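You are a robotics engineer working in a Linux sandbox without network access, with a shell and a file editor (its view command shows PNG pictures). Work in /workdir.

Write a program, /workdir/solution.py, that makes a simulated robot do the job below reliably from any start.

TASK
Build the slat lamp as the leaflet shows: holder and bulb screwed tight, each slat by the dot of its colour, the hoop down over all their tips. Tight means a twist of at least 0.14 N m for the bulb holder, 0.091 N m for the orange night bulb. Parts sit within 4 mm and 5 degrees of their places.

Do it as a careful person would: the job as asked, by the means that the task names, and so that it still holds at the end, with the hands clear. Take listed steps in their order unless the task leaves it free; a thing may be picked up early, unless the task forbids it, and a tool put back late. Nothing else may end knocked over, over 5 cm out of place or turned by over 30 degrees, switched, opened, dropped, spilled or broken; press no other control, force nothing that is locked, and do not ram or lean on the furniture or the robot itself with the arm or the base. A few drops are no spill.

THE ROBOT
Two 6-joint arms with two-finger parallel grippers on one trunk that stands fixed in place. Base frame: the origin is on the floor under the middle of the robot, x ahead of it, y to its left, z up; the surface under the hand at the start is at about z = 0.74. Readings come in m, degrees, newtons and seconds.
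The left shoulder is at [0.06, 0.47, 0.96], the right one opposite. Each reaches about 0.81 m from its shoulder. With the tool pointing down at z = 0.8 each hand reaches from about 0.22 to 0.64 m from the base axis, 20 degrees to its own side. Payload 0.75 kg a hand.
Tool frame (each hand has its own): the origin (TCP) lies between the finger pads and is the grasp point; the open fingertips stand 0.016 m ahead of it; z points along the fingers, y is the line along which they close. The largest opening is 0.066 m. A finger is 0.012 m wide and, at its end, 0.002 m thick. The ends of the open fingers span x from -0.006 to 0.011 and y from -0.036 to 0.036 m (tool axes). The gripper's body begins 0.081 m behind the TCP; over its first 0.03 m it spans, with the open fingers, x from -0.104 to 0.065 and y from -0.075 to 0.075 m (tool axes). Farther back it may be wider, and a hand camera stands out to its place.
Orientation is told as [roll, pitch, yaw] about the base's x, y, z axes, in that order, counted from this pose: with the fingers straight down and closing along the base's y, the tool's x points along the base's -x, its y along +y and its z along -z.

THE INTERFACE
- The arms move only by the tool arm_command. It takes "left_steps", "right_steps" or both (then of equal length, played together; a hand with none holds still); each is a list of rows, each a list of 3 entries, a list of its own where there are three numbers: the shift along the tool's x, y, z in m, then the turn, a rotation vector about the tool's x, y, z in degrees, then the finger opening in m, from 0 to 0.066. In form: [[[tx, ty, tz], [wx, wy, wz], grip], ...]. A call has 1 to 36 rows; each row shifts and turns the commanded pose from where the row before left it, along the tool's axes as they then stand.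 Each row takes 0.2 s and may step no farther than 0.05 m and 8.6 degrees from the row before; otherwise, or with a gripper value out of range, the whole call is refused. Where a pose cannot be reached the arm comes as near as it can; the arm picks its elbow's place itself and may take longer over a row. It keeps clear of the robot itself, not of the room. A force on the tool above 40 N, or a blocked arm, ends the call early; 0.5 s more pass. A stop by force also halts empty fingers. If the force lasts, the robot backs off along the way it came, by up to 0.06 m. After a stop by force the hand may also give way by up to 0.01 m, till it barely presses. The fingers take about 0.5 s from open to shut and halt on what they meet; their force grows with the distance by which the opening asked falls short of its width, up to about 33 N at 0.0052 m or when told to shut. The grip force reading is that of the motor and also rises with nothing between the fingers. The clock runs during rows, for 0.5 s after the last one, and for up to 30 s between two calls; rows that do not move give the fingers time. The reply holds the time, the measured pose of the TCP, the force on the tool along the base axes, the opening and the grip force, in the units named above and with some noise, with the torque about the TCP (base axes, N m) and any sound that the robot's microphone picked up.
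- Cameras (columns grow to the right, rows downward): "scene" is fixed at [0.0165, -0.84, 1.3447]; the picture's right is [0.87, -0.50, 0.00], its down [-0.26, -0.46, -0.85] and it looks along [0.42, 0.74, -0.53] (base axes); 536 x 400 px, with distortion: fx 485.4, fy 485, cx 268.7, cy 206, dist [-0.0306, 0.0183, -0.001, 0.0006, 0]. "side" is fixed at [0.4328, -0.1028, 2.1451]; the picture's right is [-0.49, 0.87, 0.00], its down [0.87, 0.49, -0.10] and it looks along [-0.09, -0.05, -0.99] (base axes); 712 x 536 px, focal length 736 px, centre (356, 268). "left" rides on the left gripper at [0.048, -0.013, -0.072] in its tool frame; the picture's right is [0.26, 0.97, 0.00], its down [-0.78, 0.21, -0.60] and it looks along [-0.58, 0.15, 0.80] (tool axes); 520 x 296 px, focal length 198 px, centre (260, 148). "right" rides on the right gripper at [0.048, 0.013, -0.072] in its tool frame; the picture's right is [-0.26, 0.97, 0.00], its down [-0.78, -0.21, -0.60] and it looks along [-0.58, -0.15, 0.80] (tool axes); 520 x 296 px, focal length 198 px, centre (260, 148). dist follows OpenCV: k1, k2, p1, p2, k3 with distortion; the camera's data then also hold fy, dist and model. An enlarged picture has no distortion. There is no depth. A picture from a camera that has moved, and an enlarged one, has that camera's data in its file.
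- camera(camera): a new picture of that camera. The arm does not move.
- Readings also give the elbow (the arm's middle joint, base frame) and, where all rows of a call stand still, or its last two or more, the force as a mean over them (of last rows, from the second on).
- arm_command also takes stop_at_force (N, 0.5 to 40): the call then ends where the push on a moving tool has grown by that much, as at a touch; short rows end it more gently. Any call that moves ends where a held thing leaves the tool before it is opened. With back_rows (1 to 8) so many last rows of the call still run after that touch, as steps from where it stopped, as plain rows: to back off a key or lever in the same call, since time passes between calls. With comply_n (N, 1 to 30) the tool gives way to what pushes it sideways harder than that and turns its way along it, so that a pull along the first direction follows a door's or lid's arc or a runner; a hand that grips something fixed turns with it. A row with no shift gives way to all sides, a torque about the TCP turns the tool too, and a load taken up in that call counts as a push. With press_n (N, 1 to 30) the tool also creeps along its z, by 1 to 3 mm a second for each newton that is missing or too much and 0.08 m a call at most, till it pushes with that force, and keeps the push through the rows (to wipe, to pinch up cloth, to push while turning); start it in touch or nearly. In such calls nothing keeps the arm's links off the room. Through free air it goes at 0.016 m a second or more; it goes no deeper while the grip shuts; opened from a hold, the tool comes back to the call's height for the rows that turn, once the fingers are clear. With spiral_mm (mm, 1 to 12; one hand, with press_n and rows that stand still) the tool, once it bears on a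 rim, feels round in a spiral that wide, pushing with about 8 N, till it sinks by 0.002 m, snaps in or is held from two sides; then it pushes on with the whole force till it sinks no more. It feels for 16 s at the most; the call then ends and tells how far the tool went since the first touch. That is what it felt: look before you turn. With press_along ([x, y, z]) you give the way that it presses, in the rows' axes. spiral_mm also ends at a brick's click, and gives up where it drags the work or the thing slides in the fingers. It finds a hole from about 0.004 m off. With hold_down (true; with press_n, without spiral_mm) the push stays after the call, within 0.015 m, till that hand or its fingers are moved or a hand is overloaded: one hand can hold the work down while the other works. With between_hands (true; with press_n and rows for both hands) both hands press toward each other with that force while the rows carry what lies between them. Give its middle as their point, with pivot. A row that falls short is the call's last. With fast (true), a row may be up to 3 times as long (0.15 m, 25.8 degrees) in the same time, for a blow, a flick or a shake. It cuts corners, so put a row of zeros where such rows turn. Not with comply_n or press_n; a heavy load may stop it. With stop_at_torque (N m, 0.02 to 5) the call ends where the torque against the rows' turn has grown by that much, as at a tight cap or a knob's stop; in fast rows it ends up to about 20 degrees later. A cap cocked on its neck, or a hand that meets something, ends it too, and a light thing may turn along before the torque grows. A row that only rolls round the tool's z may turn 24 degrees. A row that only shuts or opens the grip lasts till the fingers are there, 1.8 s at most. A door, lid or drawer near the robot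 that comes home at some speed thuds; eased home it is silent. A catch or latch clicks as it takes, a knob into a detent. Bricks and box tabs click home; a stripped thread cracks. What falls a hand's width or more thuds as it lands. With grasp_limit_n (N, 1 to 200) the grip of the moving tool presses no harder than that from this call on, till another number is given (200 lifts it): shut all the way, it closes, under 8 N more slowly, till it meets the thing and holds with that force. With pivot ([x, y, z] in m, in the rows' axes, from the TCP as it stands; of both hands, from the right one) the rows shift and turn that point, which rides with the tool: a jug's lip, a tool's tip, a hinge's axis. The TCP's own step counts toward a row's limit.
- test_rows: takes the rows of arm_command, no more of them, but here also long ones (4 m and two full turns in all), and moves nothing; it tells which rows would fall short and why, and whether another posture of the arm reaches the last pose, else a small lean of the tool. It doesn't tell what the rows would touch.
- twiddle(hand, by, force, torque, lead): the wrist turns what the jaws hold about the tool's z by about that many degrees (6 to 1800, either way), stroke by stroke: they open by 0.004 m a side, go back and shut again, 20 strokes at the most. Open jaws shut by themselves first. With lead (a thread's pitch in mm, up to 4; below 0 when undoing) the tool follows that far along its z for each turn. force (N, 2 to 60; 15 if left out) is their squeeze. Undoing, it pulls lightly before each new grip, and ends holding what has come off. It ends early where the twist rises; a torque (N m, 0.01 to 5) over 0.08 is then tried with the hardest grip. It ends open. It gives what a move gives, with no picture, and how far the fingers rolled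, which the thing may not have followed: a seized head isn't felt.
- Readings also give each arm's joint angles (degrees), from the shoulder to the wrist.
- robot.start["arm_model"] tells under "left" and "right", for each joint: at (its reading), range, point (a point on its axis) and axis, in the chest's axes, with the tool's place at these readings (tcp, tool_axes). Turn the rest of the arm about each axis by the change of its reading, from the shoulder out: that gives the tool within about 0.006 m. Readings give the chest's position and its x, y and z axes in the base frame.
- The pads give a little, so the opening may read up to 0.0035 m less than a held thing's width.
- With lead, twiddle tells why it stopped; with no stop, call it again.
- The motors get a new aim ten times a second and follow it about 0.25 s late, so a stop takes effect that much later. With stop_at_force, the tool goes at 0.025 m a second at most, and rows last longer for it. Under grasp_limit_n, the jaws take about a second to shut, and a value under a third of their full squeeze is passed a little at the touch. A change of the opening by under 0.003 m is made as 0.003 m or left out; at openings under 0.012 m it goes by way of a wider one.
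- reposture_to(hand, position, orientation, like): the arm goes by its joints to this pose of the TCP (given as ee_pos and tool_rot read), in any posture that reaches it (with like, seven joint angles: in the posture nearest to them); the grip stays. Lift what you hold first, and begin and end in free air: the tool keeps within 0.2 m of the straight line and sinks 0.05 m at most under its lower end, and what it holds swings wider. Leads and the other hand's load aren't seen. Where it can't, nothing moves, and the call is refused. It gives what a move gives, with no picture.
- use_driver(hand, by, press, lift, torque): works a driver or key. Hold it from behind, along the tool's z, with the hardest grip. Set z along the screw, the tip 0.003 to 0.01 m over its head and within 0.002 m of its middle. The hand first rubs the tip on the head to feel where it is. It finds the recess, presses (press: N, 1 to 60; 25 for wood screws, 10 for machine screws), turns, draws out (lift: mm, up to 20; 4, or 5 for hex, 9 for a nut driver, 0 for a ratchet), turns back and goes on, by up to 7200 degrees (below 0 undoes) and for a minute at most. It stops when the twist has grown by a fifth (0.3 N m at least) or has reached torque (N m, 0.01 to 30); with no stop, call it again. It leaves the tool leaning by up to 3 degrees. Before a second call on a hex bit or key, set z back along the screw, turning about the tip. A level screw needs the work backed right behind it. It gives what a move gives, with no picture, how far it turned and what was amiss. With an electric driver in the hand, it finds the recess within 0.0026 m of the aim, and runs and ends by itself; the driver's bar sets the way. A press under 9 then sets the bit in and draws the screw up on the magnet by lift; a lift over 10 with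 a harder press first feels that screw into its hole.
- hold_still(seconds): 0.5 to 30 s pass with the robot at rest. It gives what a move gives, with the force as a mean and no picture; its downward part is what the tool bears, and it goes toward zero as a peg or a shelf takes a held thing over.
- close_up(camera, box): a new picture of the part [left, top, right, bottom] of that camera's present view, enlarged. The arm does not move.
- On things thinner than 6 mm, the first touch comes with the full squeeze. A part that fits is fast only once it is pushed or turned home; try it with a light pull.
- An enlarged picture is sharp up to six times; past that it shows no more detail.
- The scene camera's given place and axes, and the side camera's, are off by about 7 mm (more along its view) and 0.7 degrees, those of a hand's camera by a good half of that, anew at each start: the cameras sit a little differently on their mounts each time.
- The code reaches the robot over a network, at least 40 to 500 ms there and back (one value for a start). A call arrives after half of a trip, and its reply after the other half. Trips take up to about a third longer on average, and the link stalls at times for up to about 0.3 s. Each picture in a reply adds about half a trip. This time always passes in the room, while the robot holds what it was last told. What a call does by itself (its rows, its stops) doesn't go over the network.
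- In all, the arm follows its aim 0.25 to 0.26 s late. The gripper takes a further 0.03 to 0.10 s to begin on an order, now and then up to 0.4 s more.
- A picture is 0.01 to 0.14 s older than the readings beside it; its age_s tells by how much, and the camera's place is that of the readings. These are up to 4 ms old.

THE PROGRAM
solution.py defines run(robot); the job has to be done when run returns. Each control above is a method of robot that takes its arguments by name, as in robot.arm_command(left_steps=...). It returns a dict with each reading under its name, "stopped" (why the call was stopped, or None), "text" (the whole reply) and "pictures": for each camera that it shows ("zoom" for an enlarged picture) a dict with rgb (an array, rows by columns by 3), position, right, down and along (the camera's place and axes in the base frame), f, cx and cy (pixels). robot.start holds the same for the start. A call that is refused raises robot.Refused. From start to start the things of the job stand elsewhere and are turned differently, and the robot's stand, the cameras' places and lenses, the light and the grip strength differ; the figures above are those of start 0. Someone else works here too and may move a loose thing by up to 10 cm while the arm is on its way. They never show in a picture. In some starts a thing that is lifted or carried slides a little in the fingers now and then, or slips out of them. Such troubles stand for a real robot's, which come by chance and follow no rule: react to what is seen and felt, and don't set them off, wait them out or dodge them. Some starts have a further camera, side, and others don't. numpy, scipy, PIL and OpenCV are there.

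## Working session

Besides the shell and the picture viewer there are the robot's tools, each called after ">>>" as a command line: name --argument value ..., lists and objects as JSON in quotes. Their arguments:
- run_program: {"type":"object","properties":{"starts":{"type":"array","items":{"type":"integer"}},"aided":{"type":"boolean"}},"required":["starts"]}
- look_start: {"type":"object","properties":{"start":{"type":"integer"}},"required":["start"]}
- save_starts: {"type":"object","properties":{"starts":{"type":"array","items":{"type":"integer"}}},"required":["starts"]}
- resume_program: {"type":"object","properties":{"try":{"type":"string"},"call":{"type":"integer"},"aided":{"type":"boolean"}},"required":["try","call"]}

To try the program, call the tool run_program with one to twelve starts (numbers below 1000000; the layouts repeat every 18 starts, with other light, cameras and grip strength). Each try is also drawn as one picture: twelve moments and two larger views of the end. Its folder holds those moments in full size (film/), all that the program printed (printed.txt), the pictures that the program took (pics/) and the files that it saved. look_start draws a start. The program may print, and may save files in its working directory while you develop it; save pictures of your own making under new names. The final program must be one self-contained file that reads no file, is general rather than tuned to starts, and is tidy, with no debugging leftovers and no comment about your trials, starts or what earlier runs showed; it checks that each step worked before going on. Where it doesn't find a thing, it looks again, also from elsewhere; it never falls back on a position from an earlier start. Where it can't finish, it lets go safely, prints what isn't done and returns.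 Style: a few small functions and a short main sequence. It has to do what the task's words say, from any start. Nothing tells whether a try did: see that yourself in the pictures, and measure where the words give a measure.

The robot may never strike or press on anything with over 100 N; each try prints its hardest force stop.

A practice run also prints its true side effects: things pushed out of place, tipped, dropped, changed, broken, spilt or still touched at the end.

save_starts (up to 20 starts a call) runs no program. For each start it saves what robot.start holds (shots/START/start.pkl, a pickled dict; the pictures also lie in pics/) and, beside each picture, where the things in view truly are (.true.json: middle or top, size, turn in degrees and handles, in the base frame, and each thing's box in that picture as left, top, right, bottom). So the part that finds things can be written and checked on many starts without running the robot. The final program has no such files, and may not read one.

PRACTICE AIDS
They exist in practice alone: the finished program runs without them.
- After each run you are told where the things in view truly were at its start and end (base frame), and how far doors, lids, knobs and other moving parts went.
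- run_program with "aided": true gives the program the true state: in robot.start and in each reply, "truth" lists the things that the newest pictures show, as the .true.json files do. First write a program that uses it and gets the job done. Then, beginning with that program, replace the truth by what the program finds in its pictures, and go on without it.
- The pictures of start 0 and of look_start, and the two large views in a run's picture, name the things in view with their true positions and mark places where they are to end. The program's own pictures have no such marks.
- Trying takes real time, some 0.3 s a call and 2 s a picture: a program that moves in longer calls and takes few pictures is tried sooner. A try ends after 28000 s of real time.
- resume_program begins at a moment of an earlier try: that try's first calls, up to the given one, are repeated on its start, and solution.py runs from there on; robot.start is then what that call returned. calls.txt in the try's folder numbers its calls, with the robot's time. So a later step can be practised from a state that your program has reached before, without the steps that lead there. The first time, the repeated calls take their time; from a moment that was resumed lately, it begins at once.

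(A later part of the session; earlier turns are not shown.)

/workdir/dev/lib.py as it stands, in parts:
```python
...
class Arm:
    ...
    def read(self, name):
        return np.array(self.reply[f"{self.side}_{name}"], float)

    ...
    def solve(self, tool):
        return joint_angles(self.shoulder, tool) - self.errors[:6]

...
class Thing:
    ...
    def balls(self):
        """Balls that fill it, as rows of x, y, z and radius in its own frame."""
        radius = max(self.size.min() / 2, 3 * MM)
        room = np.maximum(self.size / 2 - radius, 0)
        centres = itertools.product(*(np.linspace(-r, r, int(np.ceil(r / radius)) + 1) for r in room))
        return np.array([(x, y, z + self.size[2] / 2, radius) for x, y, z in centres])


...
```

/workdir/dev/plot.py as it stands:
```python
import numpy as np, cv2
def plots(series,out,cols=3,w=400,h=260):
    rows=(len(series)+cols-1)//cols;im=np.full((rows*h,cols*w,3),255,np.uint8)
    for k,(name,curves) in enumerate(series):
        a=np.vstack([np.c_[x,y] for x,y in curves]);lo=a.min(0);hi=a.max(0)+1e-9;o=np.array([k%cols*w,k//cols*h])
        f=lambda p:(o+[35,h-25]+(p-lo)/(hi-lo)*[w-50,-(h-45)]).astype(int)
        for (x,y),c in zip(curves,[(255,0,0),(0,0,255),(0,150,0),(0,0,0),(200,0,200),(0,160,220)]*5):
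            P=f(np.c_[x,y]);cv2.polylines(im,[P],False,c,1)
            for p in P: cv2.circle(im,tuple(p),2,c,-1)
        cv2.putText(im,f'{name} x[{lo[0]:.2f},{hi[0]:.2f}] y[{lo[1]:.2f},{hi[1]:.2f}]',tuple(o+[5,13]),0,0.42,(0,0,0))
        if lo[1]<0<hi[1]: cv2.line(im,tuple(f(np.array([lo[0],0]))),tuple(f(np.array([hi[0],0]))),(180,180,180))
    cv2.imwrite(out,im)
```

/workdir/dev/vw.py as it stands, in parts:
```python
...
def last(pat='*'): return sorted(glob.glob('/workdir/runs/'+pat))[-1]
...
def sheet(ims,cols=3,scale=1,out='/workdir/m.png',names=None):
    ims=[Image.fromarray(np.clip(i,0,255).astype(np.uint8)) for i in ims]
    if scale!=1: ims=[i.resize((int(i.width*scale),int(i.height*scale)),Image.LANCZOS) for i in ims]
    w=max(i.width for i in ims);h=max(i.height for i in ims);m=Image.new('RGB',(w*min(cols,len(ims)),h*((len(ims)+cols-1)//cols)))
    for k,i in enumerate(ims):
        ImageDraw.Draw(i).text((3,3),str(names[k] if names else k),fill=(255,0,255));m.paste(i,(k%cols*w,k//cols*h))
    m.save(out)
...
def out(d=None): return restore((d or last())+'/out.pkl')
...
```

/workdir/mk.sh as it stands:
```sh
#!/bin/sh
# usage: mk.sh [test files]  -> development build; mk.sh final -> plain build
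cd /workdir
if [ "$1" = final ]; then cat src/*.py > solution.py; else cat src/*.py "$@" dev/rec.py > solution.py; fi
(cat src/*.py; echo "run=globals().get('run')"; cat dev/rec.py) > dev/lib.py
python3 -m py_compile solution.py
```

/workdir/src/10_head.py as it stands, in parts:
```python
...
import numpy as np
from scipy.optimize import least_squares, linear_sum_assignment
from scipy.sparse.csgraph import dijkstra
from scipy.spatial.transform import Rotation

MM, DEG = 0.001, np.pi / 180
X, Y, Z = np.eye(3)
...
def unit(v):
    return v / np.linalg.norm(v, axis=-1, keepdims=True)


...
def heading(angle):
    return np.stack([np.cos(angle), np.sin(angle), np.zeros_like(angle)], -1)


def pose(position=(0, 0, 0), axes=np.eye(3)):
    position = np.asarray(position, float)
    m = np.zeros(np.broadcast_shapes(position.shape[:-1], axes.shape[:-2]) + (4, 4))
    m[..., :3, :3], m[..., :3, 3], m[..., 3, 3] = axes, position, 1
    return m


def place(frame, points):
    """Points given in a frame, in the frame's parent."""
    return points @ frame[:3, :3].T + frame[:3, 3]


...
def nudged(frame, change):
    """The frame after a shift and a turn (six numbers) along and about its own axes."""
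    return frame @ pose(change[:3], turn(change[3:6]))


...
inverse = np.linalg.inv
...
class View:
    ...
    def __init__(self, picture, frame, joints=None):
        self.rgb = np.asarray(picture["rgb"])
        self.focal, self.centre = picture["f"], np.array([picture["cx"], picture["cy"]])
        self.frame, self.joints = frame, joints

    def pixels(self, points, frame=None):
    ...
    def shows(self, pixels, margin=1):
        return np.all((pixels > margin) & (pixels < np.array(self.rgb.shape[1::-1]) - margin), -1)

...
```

View /workdir/m.png

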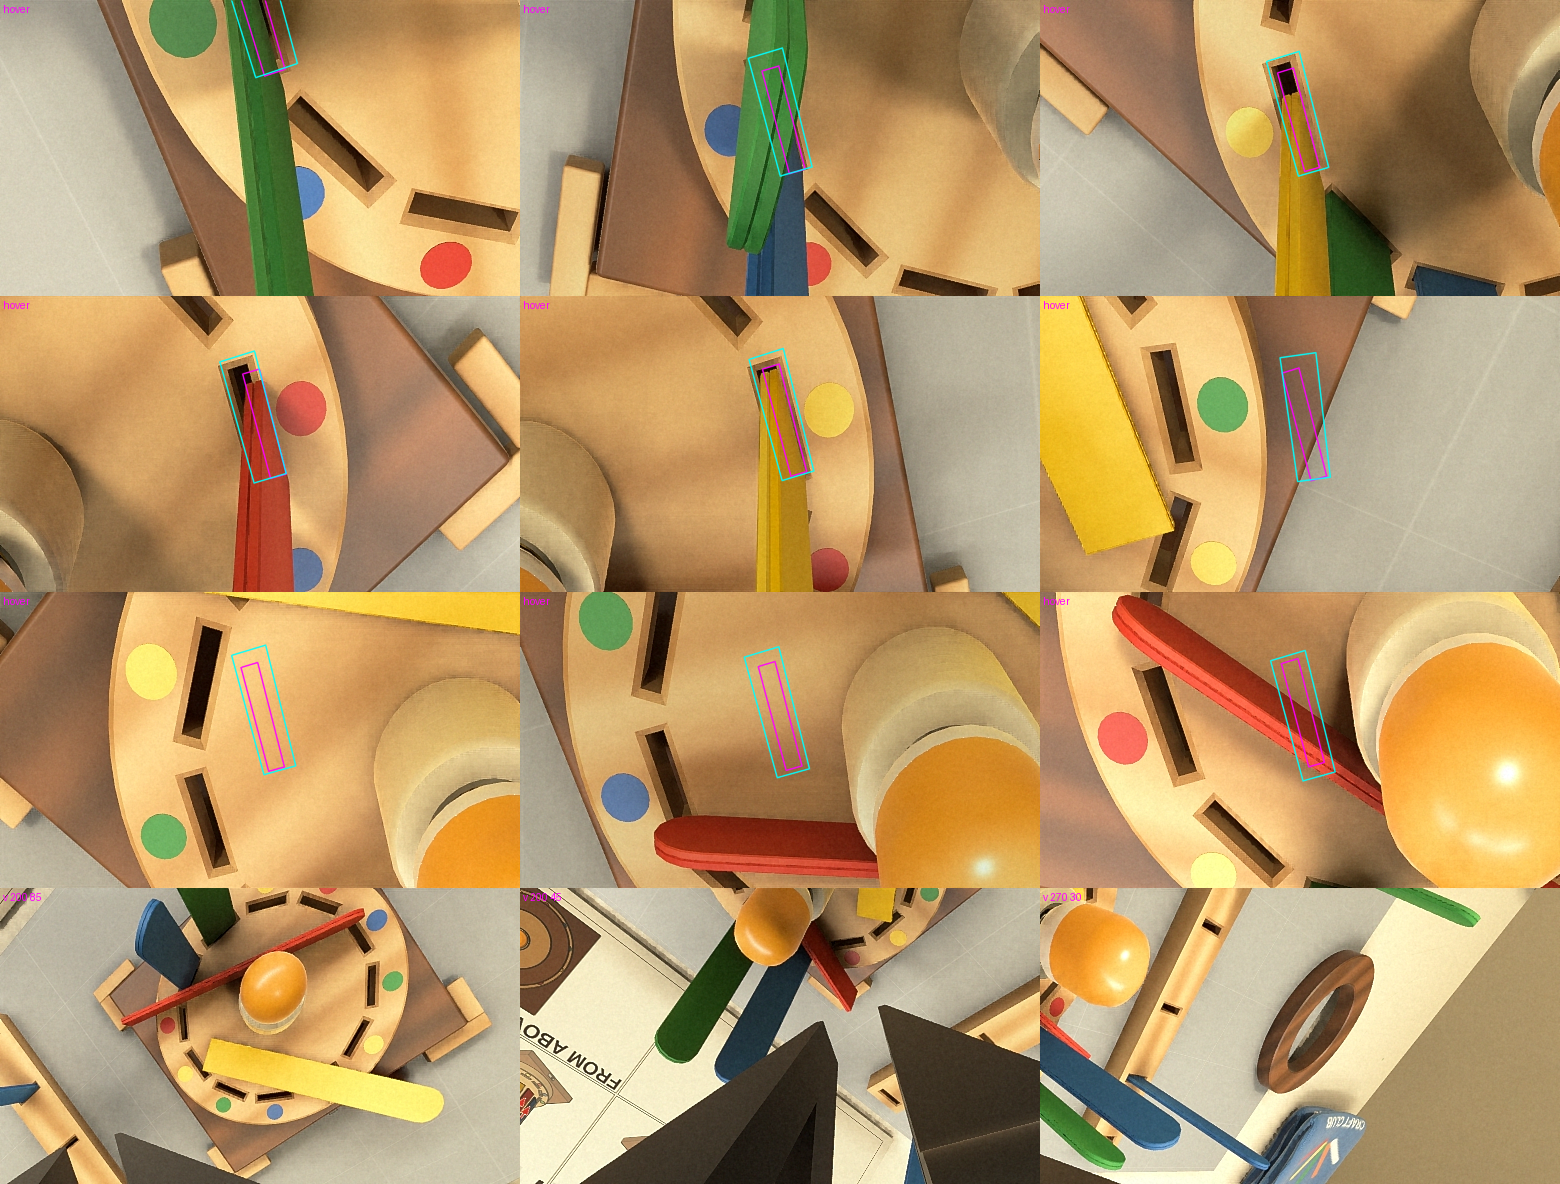

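```bash
cd /workdir/dev && rm -f ../m.png; python3 - <<'E'
from vw import *
from plot import plots
L=out()[0]
L=L[3:]
S=[]
for j in range(6):
    dg=np.array([(a[0]-b[0])[j] for b,a,n in L])/DEG;e=np.array([(a[1]-a[0])[j] for b,a,n in L])/DEG;dr=np.array([a[2][j] for b,a,n in L]);fl=np.array([a[2][j]!=b[2][j] for b,a,n in L]);n=np.array([n for b,a,n in L])
    print(j,'drive+ %.2f±%.2f'%(np.median(e[dr>0]),1.48*np.median(abs(e[dr>0]-np.median(e[dr>0])))),'drive- %.2f±%.2f'%(np.median(e[dr<0]),1.48*np.median(abs(e[dr<0]-np.median(e[dr<0])))))
    k=np.arange(len(e))
    S.append((f'err {j}',[(k[85:150],e[85:150]),(k[85:150],dr[85:150]*.2),(k[85:150],np.clip(dg,-1,1)[85:150])]))
plots(S,'/workdir/m.png',2,760,300)
E
```

```text
0 drive+ 0.07±0.17 drive- -0.03±0.11
1 drive+ 0.36±0.36 drive- 0.29±1.39
2 drive+ 0.03±0.52 drive- 0.16±0.57
3 drive+ 0.10±0.48 drive- 0.04±0.32
4 drive+ -0.16±0.37 drive- 0.02±0.35
5 drive+ -0.12±0.42 drive- -0.16±0.27
```

View /workdir/m.png

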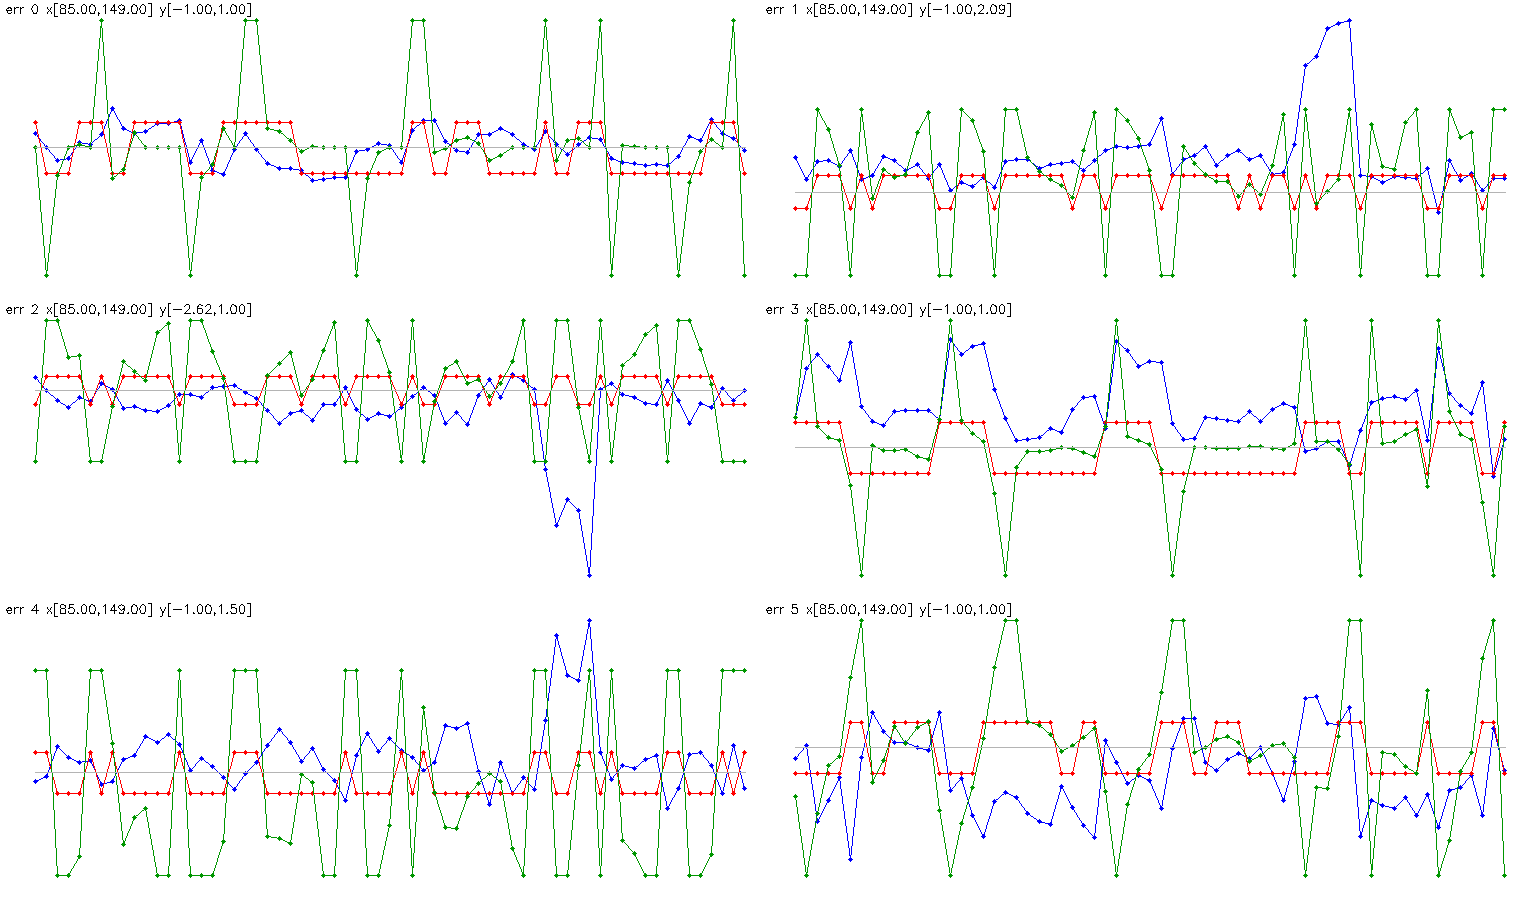

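```bash
cd /workdir && cat > src/40_sight.py <<'E'
# ---------------------------------------------------------------- seeing the parts

def lathe(*profile):
    """Points of a round body, from pairs of height and radius in mm."""
    ring = heading(np.arange(36) * 10 * DEG)
    return np.concatenate([height * Z + radius * ring for height, radius in profile]) * MM


def slat_shape():
    rim = [(-1, 0, 0), (1, 0, 0)] + [(np.cos(a), 116, np.sin(a)) for a in np.linspace(0, np.pi, 11)]
    return np.array([(x * r, y, z + up * r) for x, z, up in rim for r, y in ((9, 0.7), (9, -0.7), (8.3, 1.5), (8.3, -1.5))]) * MM


# The convex pieces of each part, in its own frame.
SHAPES = {"slat": [slat_shape()],
          "holder": [lathe((0, 14.2), (3, 14.7), (36, 14.7), (38, 14.2))],
          "bulb": [lathe((18, 7), (21, 9.5), (29, 12.7), (49, 12.8), (55.5, 11), (59, 7), (60, 3)), lathe((0, 3), (4, 6), (18, 6.5))],
          "hoop": [lathe((0, 59.5), (15, 59.5))]}


def in_sight(camera, points, balls):
    """Whether each point is seen from the camera's place without a ball in between."""
    way, to_balls = camera - points, balls[:, :3] - points[..., None, :]
    along = (to_balls * unit(way)[..., None, :]).sum(-1)
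    between = (along > 0) & (along < np.linalg.norm(way, axis=-1, keepdims=True) - 35 * MM)
    return ~(between & ((to_balls ** 2).sum(-1) - along ** 2 < (balls[:, 3] + MM) ** 2)).any(-1)


def outline(view, name, frame):
    """Points on the part's outline in a picture, their outward normals there, and the part's mask."""
    points, normals, mask = [], [], np.zeros(view.rgb.shape[:2], np.uint8)
    for shape in SHAPES[name]:
        corners = place(frame, shape)
        corners = corners[cv2.convexHull(view.pixels(corners).astype(np.float32), returnPoints=False)[:, 0]]
        pixels = view.pixels(corners)
        sides = np.roll(pixels, -1, 0) - pixels
        ends = np.r_[0, np.cumsum(np.linalg.norm(sides, axis=1))]
        at = np.interp(np.arange(1, ends[-1], np.clip(ends[-1] / 150, 2, 5)), ends, np.arange(len(ends)))[:2000]
        side = at.astype(int)
        points.append(corners[side] + (at - side)[:, None] * (np.roll(corners, -1, 0) - corners)[side])
        normals.append(unit(sides[side] @ [[0, -1], [1, 0]]))
        cv2.fillConvexPoly(mask, (np.clip(pixels - 0.5, -3e4, 3e4) * 16).astype(np.int32), 1, shift=4)
    points, normals = np.concatenate(points), np.concatenate(normals)
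    pixels = view.pixels(points)
    keep = view.shows(pixels, 4) & (view.colours((pixels + 2 * normals)[None], mask)[0] == 0)
    keep[keep] = in_sight(view.frame[:3, 3], points[keep], view.hiding)
    return points[keep], normals[keep], mask


def edge_strength(colours):
    """From 0 to 1, how sharply the colour changes at each place along rows of colours."""
    light = np.log(colours + 20)
    light = light - 0.6 * light.mean(-1, keepdims=True)
    change = np.linalg.norm(cv2.Sobel(light, cv2.CV_32F, 1, 0, ksize=1), axis=-1)
    return change / (change + 0.04)


def edge_offsets(view, points, normals, mask, reach):
    """How far outward from each point of an outline the picture puts the edge, how surely, and the contrast."""
    step = max(0.7, reach / 14)
    offsets = np.arange(-16, 17) * step
    lines = view.pixels(points)[:, None] + offsets[:, None] * normals[:, None]
    colours, inside = view.colours(lines, view.smooth), view.colours(lines, mask) > 0
    bins = tuple(np.moveaxis(colours // 8, -1, 0).astype(int))
    shares = []
    for part in (inside, ~inside & (offsets > 0)):
        counts = np.zeros((32, 32, 32))
        np.add.at(counts, bins, part / (part.sum() + 1))
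        shares.append(gaussian_filter(counts, 1)[bins] + 2e-5)
    belongs = np.clip(np.log(shares[0] / shares[1]), -2, 2)
    edges = edge_strength(colours)
    evidence = 0.5 * (np.cumsum(belongs, 1) - belongs / 2) + 4 * edges - 2 * (offsets / reach) ** 2
    weights = softmax(evidence, axis=1)
    mean = weights @ offsets
    return mean, np.sqrt(weights @ offsets ** 2 - mean ** 2 + step ** 2 / 2), edges[:, 15:18].max(1)


def fit_part(views, name, frame, pivot, freedom, reach=6 * MM):
    """Fits a part's outline to the pictures, moving it along and about the axes of pivot by about freedom.

    Returns its frame and, from 0 to 1, how clearly the outline shows there.
    """
    change, clearness = np.zeros(6), 0
    for narrowing in (1, 1, 0.7, 0.5, 0.35, 0.25, 0.15, 0.1):
        moved = nudged(pivot, change * freedom)
        rows, offsets, spreads, contrasts = [], [], [], []
        for view in views:
            points, normals, mask = outline(view, name, moved @ inverse(pivot) @ frame)
            if len(points) < 10:
                continue
            scale = view.focal / np.linalg.norm(points - view.frame[:3, 3], axis=1).mean()
            tries = [view.pixels(place(nudged(moved, 0.01 * step) @ inverse(moved), points)) for step in np.diag(freedom)]
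            rows.append(((np.array(tries) - view.pixels(points)) * normals).sum(-1).T / 0.01)
            for results, result in zip((offsets, spreads, contrasts), edge_offsets(view, points, normals, mask, max(reach * narrowing * scale, 4))):
                results.append(result)
        if not rows:
            return frame, 0
        rows, offsets, spreads, contrasts = map(np.concatenate, (rows, offsets, spreads, contrasts))
        step = np.zeros(6)
        for loose in (6, 3, 2):
            weights = 0.3 / (spreads ** 2 + ((offsets - rows @ step) / loose) ** 2)
            step = np.linalg.solve(rows.T * weights @ rows + np.eye(6), rows.T * weights @ offsets - change)
        change, clearness = change + step, contrasts.mean()
    return nudged(pivot, change * freedom) @ inverse(pivot) @ frame, clearness


E
python3 - <<'E'
s=open('/workdir/src/10_head.py').read()
s=s.replace("from scipy.optimize","from scipy.ndimage import gaussian_filter\nfrom scipy.optimize").replace("import Rotation\n","import Rotation\nfrom scipy.special import softmax\n")
s=s.replace("""        self.rgb = np.asarray(picture["rgb"])
""","""        self.rgb = np.asarray(picture["rgb"])
        self.smooth = cv2.GaussianBlur(self.rgb, (0, 0), 0.8)
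        self.hiding = np.zeros((0, 4))  # balls that may hide things in it
""")
open('/workdir/src/10_head.py','w').write(s)
E
./mk.sh final; cd dev; cat >> vw.py <<'E'
def up(v,hiding=None):
    v.smooth=cv2.GaussianBlur(v.rgb,(0,0),0.8);v.hiding=np.zeros((0,4)) if hiding is None else hiding;return v
def wballs(T,b): return np.c_[place(T,b[:,:3]),b[:,3]]
def show(v,name,frame,im=None,col=(255,0,255)):
    im=np.ascontiguousarray(v.rgb.copy()) if im is None else im
    P,N,m=outline(v,name,frame)
    for u in v.pixels(P): cv2.circle(im,tuple(((u-0.5)*16).astype(int)),12,col,-1,cv2.LINE_AA,4)
    return im
def lying(c,az,length):
    z=heading(np.array(az*DEG));return pose(np.array(c)-z*length/2,np.array([Z,np.cross(z,Z),z]).T)
E
rm -f ../m.png; python3 - <<'E'
from vw import *
import time
ims=[];rng=np.random.default_rng(0)
H=[v for n,v in out(last('019*'))[1:6]]+[v for n,v in out(last('010*')) if n=='hover'][:2]
for v in H[2:]:
    up(v);piv=v.foot@pose([0,0,.113]);res=[]
    for t in range(6):
        f0=nudged(piv,rng.normal(0,1,6)*np.r_[1*MM,.3*MM,1*MM,.3*DEG,1.5*DEG,.3*DEG]*(t>0))@inverse(piv)@v.foot
        t0=time.time();f,c=fit_part([v],'slat',f0,f0@pose([0,0,.113]),np.r_[2*MM,.5*MM,1*MM,.5*DEG,2*DEG,.5*DEG],8*MM)
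        res.append(np.r_[(inverse(v.foot)@f)[:3,3]/MM,c])
        if t==0: ims.append(show(v,'slat',f,show(v,'slat',f0,col=(0,255,255))))
    print(res[0],np.std(res,0),round(time.time()-t0,2))
O=out(last('011*'))
for k,name,c,az,L in((0,'holder',[0.307,-0.352,0.766],203,.038),(4,'holder',[0.307,-0.352,0.766],203,.038),(5,'bulb',[.447,-.474,.7635],150,.06),(8,'bulb',[.447,-.474,.7635],150,.06)):
    v=up(O[k][1]);res=[]
    for t in range(6):
        f0=lying(c+rng.normal(0,3*MM,3)*[1,1,0],az+rng.normal(0,8),L)
        f,cl=fit_part([v],name,f0,pose(place(f0,Z*L/2)),np.r_[5*MM,5*MM,.3*MM,.5*DEG,.5*DEG,10*DEG],8*MM)
        res.append(np.r_[(place(f,Z*L/2)-c)/MM,np.degrees(np.arctan2(f[1,2],f[0,2])),cl])
    ims.append(show(v,name,f,show(v,name,f0,col=(0,255,255))));print(name,np.median(res,0),np.std(res,0))
sheet(ims,3)
E
```

```text
[ 2.22 -0.05  0.5   0.88] [0.4  0.05 0.47 0.  ] 0.03
[1.25 0.11 0.53 0.89] [0.11 0.04 0.55 0.  ] 0.03
[-0.28 -0.37  0.43  0.87] [0.12 0.05 0.75 0.  ] 0.02
[-1.91  0.27  0.21  0.88] [0.47 0.19 0.58 0.01] 0.02
[-1.21 -0.39  0.37  0.9 ] [0.37 0.08 1.24 0.  ] 0.02
holder [  -0.68   -0.28    0.35 -155.89    0.69] [0.01 0.01 0.01 0.02 0.  ]
holder [  -0.78   -0.59   -0.   -156.13    0.79] [0.   0.   0.   0.01 0.  ]
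bulb [ -0.58  -2.03   0.17 150.33   0.72] [0.1  1.14 0.17 3.39 0.09]
bulb [ -1.73  -0.64   0.06 150.13   0.74] [0. 0. 0. 0. 0.]
```

View /workdir/m.png

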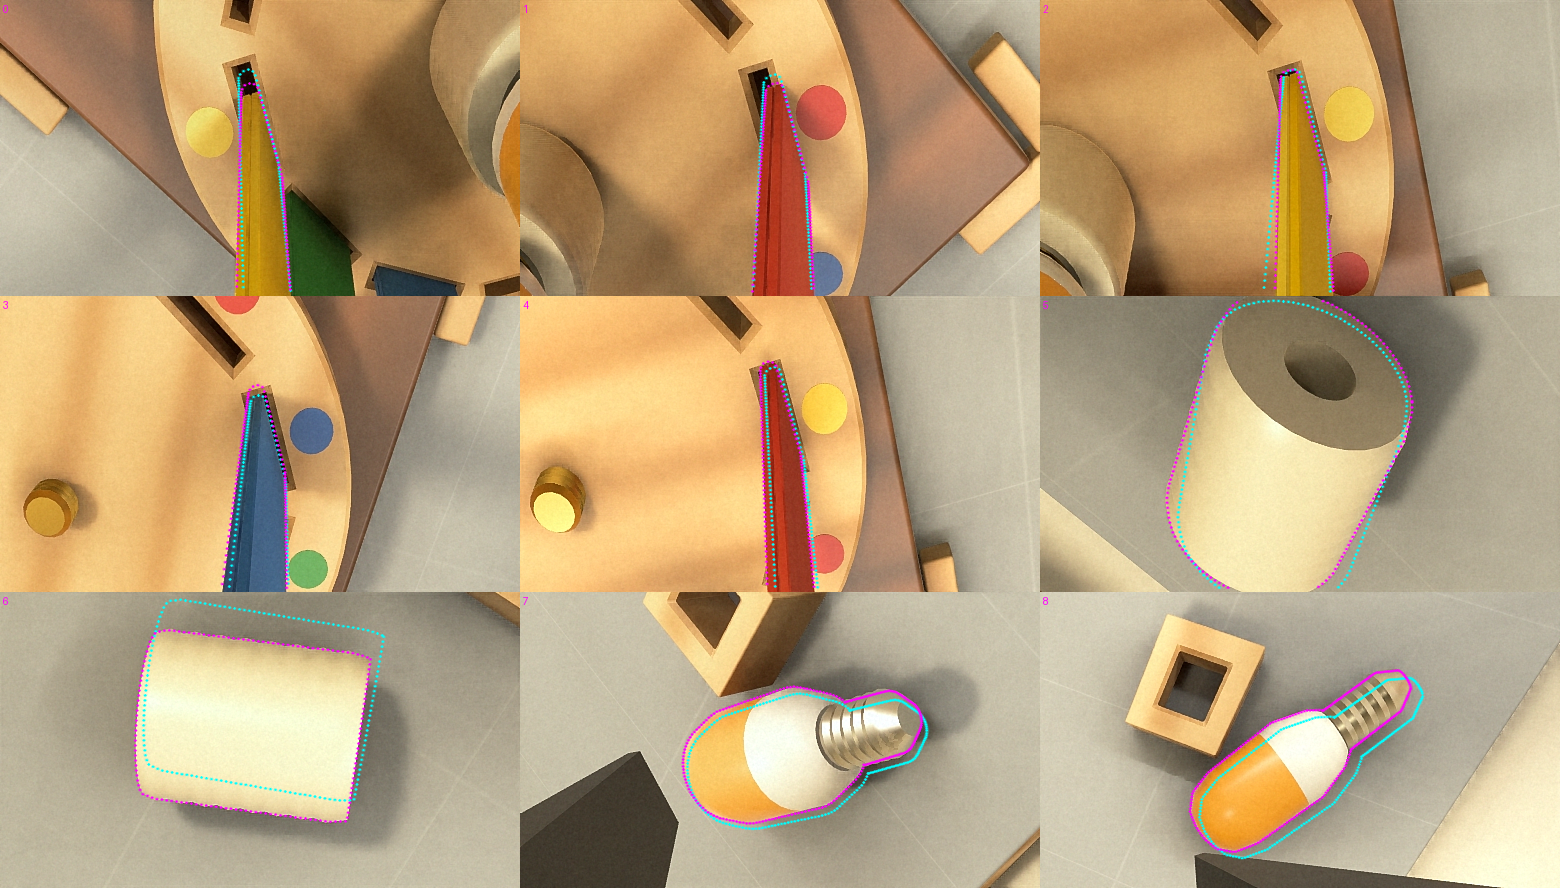

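```bash
cd /workdir && ls && wc -l src/* dev/*.py && cat src/10_head.py src/20_arm.py
```

```text
__pycache__
dev
m.png
m_scene0.png
m_scene1.png
mk.sh
mont.py
pics
runs
shots
solution.py
src
start0
summ.py
   160 src/10_head.py
   134 src/20_arm.py
   105 src/25_room.py
    77 src/30_lamp.py
   106 src/40_sight.py
    52 src/50_moves.py
    31 dev/base0.py
    46 dev/base1.py
    97 dev/common.py
    29 dev/feas.py
    20 dev/feas2.py
    30 dev/kin.py
    51 dev/kin2.py
    33 dev/kin3.py
    32 dev/kin4.py
   684 dev/lib.py
    12 dev/plot.py
    75 dev/pnp0.py
    49 dev/rec.py
    42 dev/t.py
    49 dev/t_survey.py
    65 dev/vw.py
  1979 total
"""Builds the slat lamp: holder, bulb, twelve slats and the hoop, in the leaflet's order.

The arms' readings are some degrees off, so each arm first calibrates itself on the dots of the
lamp's base. After that every part is measured in the hand cameras before it is taken, while it is
held and once it is placed. Lengths are in metres, angles in radians, places in the base frame.
"""
import itertools
from collections import namedtuple

import cv2
import numpy as np
from scipy.ndimage import gaussian_filter
from scipy.optimize import least_squares, linear_sum_assignment
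from scipy.sparse.csgraph import dijkstra
from scipy.spatial.transform import Rotation
from scipy.special import softmax

MM, DEG = 0.001, np.pi / 180
X, Y, Z = np.eye(3)

# The kit.
TABLE_Z, MAT_Z, RACK_Z, DISC_Z = 0.740, 0.751, 0.766, 0.781
DOT_RING, DOT_RADIUS, SLOT_RING = 57 * MM, 4.3 * MM, 48 * MM
SLOT_ANGLES, SLOT_DEPTH = np.arange(12) * 30 * DEG, 16 * MM
SLOT_ORDER = (0, 1, 11, 2, 3, 4, 8, 9, 10, 5, 6, 7)  # as in the leaflet: far, left, right, near
SLAT = np.array([18, 3, 125]) * MM

# The arms.
UPPER_ARM, FOREARM, HAND, REACH = 0.30594, 0.3, 0.1997, 0.602
JOINT_LOW = np.array([-170, -178, 0, -170, 12, -171]) * DEG
JOINT_HIGH = np.array([170, -12, 160, 170, 122, 171]) * DEG
FRICTION = np.array([0.15, 1.05, 0.25, 0.1, 0.05, 0.05]) * DEG
WIDE, LIFT = 66 * MM, 28 * MM


class Trouble(Exception):
    """A step that did not work."""


# ---------------------------------------------------------------- geometry

def unit(v):
    return v / np.linalg.norm(v, axis=-1, keepdims=True)


def turn(rotvec):
    return Rotation.from_rotvec(rotvec).as_matrix()


def rotvec(matrix):
    return Rotation.from_matrix(matrix).as_rotvec()


def about(axis, angle):
    """Rotation matrices about the x, y or z axis (0, 1, 2), for one angle or an array of them."""
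    i, j = (axis + 1) % 3, (axis + 2) % 3
    m = np.zeros(np.shape(angle) + (3, 3))
    m[..., axis, axis] = 1
    m[..., i, i] = m[..., j, j] = np.cos(angle)
    m[..., j, i] = np.sin(angle)
    m[..., i, j] = -m[..., j, i]
    return m


def heading(angle):
    return np.stack([np.cos(angle), np.sin(angle), np.zeros_like(angle)], -1)


def pose(position=(0, 0, 0), axes=np.eye(3)):
    position = np.asarray(position, float)
    m = np.zeros(np.broadcast_shapes(position.shape[:-1], axes.shape[:-2]) + (4, 4))
    m[..., :3, :3], m[..., :3, 3], m[..., 3, 3] = axes, position, 1
    return m


def place(frame, points):
    """Points given in a frame, in the frame's parent."""
    return points @ frame[:3, :3].T + frame[:3, 3]


def shifted(frame, shift):
    return pose(shift) @ frame


def nudged(frame, change):
    """The frame after a shift and a turn (six numbers) along and about its own axes."""
    return frame @ pose(change[:3], turn(change[3:6]))


def downward(yaw, lean=0.0, roll=0.0):
    """Axes of a tool that points down, turned by yaw, then tipped about its own y and x."""
    return about(2, yaw) @ np.diag([-1.0, 1, -1]) @ about(1, lean) @ about(0, roll)


inverse = np.linalg.inv
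WRIST_TO_TOOL = np.array([[0, 0, 1.0], [0, 1, 0], [-1, 0, 0]])


def links(shoulder, q):
    """Elbow, wrist and tool frame at the joint angles q."""
    upper = about(2, q[..., 0]) @ about(1, q[..., 1])
    fore = upper @ about(1, q[..., 2])
    axes = fore @ about(0, q[..., 3]) @ about(1, q[..., 4]) @ about(0, q[..., 5]) @ WRIST_TO_TOOL
    elbow = shoulder + UPPER_ARM * upper[..., 0]
    wrist = elbow + FOREARM * fore[..., 0]
    return elbow, wrist, pose(wrist + HAND * axes[..., 2], axes)


def joint_angles(shoulder, tool):
    """Joint angles, elbow up, for a tool frame; the arm is straight where it is out of reach."""
    w = tool[..., :3, 3] - HAND * tool[..., :3, 2] - shoulder
    span = np.linalg.norm(w, axis=-1)
    bend = np.arccos(np.clip((span ** 2 - UPPER_ARM ** 2 - FOREARM ** 2) / (2 * UPPER_ARM * FOREARM), -1, 1))
    waist = np.arctan2(w[..., 1], w[..., 0])
    lift = -np.arcsin(w[..., 2] / span) - np.arctan2(FOREARM * np.sin(bend), UPPER_ARM + FOREARM * np.cos(bend))
    m = np.swapaxes(about(2, waist) @ about(1, lift + bend), -1, -2) @ tool[..., :3, :3] @ WRIST_TO_TOOL.T
    return np.stack([waist, lift, bend, np.arctan2(m[..., 1, 0], -m[..., 2, 0]),
                     np.arccos(np.clip(m[..., 0, 0], -1, 1)), np.arctan2(m[..., 0, 1], m[..., 0, 2])], -1)


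def camera_frame(picture):
    axes = np.array([picture["right"], picture["down"], picture["along"]]).T
    return pose(picture["position"], turn(rotvec(axes)))


class View:
    """A picture together with the true frame of its camera."""

    def __init__(self, picture, frame, joints=None):
        self.rgb = np.asarray(picture["rgb"])
        self.smooth = cv2.GaussianBlur(self.rgb, (0, 0), 0.8)
        self.hiding = np.zeros((0, 4))  # balls that may hide things in it
        self.focal, self.centre = picture["f"], np.array([picture["cx"], picture["cy"]])
        self.frame, self.joints = frame, joints

    def pixels(self, points, frame=None):
        frame = self.frame if frame is None else frame
        local = (points - frame[:3, 3]) @ frame[:3, :3]
        return local[..., :2] / np.maximum(local[..., 2:], 1e-3) * self.focal + self.centre

    def shows(self, pixels, margin=1):
        return np.all((pixels > margin) & (pixels < np.array(self.rgb.shape[1::-1]) - margin), -1)

    def colours(self, pixels, image=None):
        """Colours at a two-dimensional array of pixels."""
        image = self.rgb if image is None else image
        u = np.clip(pixels - 0.5, -9, 9999).astype(np.float32)
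        return cv2.remap(image, u, None, cv2.INTER_LINEAR, borderMode=cv2.BORDER_REPLICATE).astype(np.float32)

    def from_above(self, middle, half, step):
        """The level square round a point as seen from straight above: columns along x, rows along y."""
        return self.colours(self.pixels(level_grid(middle, half, step)))


def level_grid(middle, half, step):
    count = int(round(half / step))
    line = np.arange(-count, count + 1) * step
    return middle + line[None, :, None] * X + line[:, None, None] * Y


# ---------------------------------------------------------------- the arms

class Arm:
    """One arm with its hand camera. Its poses are true ones: the readings corrected by calibration."""

    # How large the errors may be: joint offsets, shift of the arm's stand, shift and turn of the camera.
    ERROR_SIZE = np.r_[np.array([1, 0.5, 0.5, 2.5, 2.5, 4]) * DEG, [8 * MM] * 3, [4 * MM] * 3, [0.4 * DEG] * 3]

    def __init__(self, robot, side):
        self.robot, self.side, self.reply = robot, side, robot.start
        self.read_shoulder = np.add(robot.start["chest position"], robot.start["arm_model"][side]["point"][1])
        self.command = self.read_pose()
        self.read_mount = inverse(self.command) @ camera_frame(robot.start["pictures"][side])
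        self.size = np.array(robot.start["pictures"][side]["rgb"].shape[1::-1])
        self.lens = View(robot.start["pictures"][side], None)
        self.errors, self.sightings = np.zeros(15), []
        self.goal, self.drive, self.trim = self.joints(), np.zeros(6), np.zeros(6)
        self.opening = WIDE

    def read(self, name):
        return np.array(self.reply[f"{self.side}_{name}"], float)

    def read_pose(self):
        axes = Rotation.from_euler("xyz", self.read("tool_rot"), degrees=True).as_matrix()
        return pose(self.read("ee_pos"), axes @ downward(0.0))

    def joints(self):
        return joint_angles(self.read_shoulder, self.read_pose())

    @property
    def shoulder(self):
        return self.read_shoulder + self.errors[6:9]

    @property
    def mount(self):
        return nudged(self.read_mount, self.errors[9:])

    def tool(self, q=None):
        return links(self.shoulder, (self.joints() if q is None else q) + self.errors[:6])[2]

    def solve(self, tool):
        return joint_angles(self.shoulder, tool) - self.errors[:6]

    def reaches(self, tool, reach=REACH):
        q = self.solve(tool)
        span = np.linalg.norm(tool[..., :3, 3] - HAND * tool[..., :3, 2] - self.shoulder, axis=-1)
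        return (span < reach) & np.all((q > JOINT_LOW) & (q < JOINT_HIGH), -1)

    def send(self, commands, **options):
        """Plays commanded tool frames, one a row. Tells whether all of them were played."""
        for first in range(0, len(commands), 36):
            rows = []
            for command in commands[first:first + 36]:
                step = inverse(self.command) @ command
                rows.append([step[:3, 3].tolist(), (rotvec(step[:3, :3]) / DEG).tolist(), float(self.opening)])
                self.command = command
            self.reply = self.robot.arm_command(**{f"{self.side}_steps": rows}, **options)
            if self.reply["stopped"]:
                self.resume()
                return False
        return True

    def resume(self):
        """Takes the present pose as the commanded one, after a call that moved the arm by itself."""
        self.command, self.goal = self.read_pose(), self.joints()
        self.drive, self.trim = np.zeros(6), np.zeros(6)

    def follow(self, path, rest=1, **options):
        """Runs through joint angles, one set a row, leading each joint by what its friction holds back."""
        commands = []
        for q in list(path) + [path[-1]] * rest:
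            change = q - self.goal
            self.drive = np.where(abs(change) > 0.02 * DEG, np.sign(change), self.drive)
            commands.append(links(self.read_shoulder, q + self.trim + FRICTION * self.drive)[2])
            self.goal = q
        return self.send(commands, **options)

    def swing(self, *corners):
        """Moves through sets of joint angles, easing in and out of each."""
        path, start = [], self.goal
        for end in corners:
            tools = self.tool(np.linspace(start, end, 9))
            steps = inverse(tools[:-1]) @ tools[1:]
            rows = 8 * max(np.linalg.norm(steps[:, :3, 3], axis=1).max() / 0.022,
                           np.linalg.norm(rotvec(steps[:, :3, :3]), axis=1).max() / (4.8 * DEG))
            ease = (1 - np.cos(np.linspace(0, np.pi, int(rows) + 4)[1:])) / 2
            path += list(start + ease[:, None] * (end - start))
            start = end
        self.trim = np.zeros(6)
        return self.follow(path)

    def slide(self, target, step=6 * MM, **options):
        """Moves the tool in a straight line."""
        start = self.tool(self.goal)
        shift, spin = target[:3, 3] - start[:3, 3], rotvec(target[:3, :3] @ start[:3, :3].T)
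        rows = int(max(np.linalg.norm(shift) / step, np.linalg.norm(spin) / (3 * DEG))) + 1
        part = np.linspace(0, 1, rows + 1)[1:, None]
        return self.follow(self.solve(pose(start[:3, 3] + part * shift, turn(part * spin) @ start[:3, :3])), **options)

    def grip(self, opening, **options):
        self.opening = opening
        self.send([self.command] * 3, **options)
        return float(self.read("width"))

    def look(self, points=None):
        """A new picture, enlarged round the given points if there are any."""
        if points is None:
            reply = self.robot.camera(camera=self.side)
        else:
            pixels = np.clip(self.lens.pixels(points, self.tool() @ self.mount), 0, self.size)
            low, high = pixels.min(0), pixels.max(0)
            size = self.size * np.clip(((high - low) / self.size).max(), 1 / 6, 1)
            corner = np.clip((low + high - size) / 2, 0, self.size - size)
            reply = self.robot.close_up(camera=self.side, box=np.r_[corner, corner + size].round().astype(int).tolist())
        picture, = reply["pictures"].values()
        q = joint_angles(self.read_shoulder, camera_frame(picture) @ inverse(self.read_mount))
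        return View(picture, self.tool(q) @ self.mount, q)

    def calibrate(self):
        """Fits the arm's errors to all that it has seen of known points."""
        def misfit(scaled):
            self.errors = scaled * self.ERROR_SIZE
            cameras = self.tool(np.array([view.joints for view, _, _ in self.sightings])) @ self.mount
            off = [(view.pixels(points, camera) - pixels).ravel() / view.focal * 1000
                   for camera, (view, points, pixels) in zip(cameras, self.sightings)]
            return np.concatenate(off + [scaled])

        for loss in ("linear", "soft_l1"):
            left = misfit(least_squares(misfit, self.errors / self.ERROR_SIZE, loss=loss).x)
        for view, _, _ in self.sightings:
            view.frame = self.tool(view.joints) @ self.mount
        return np.median(abs(left[:-15]))
```

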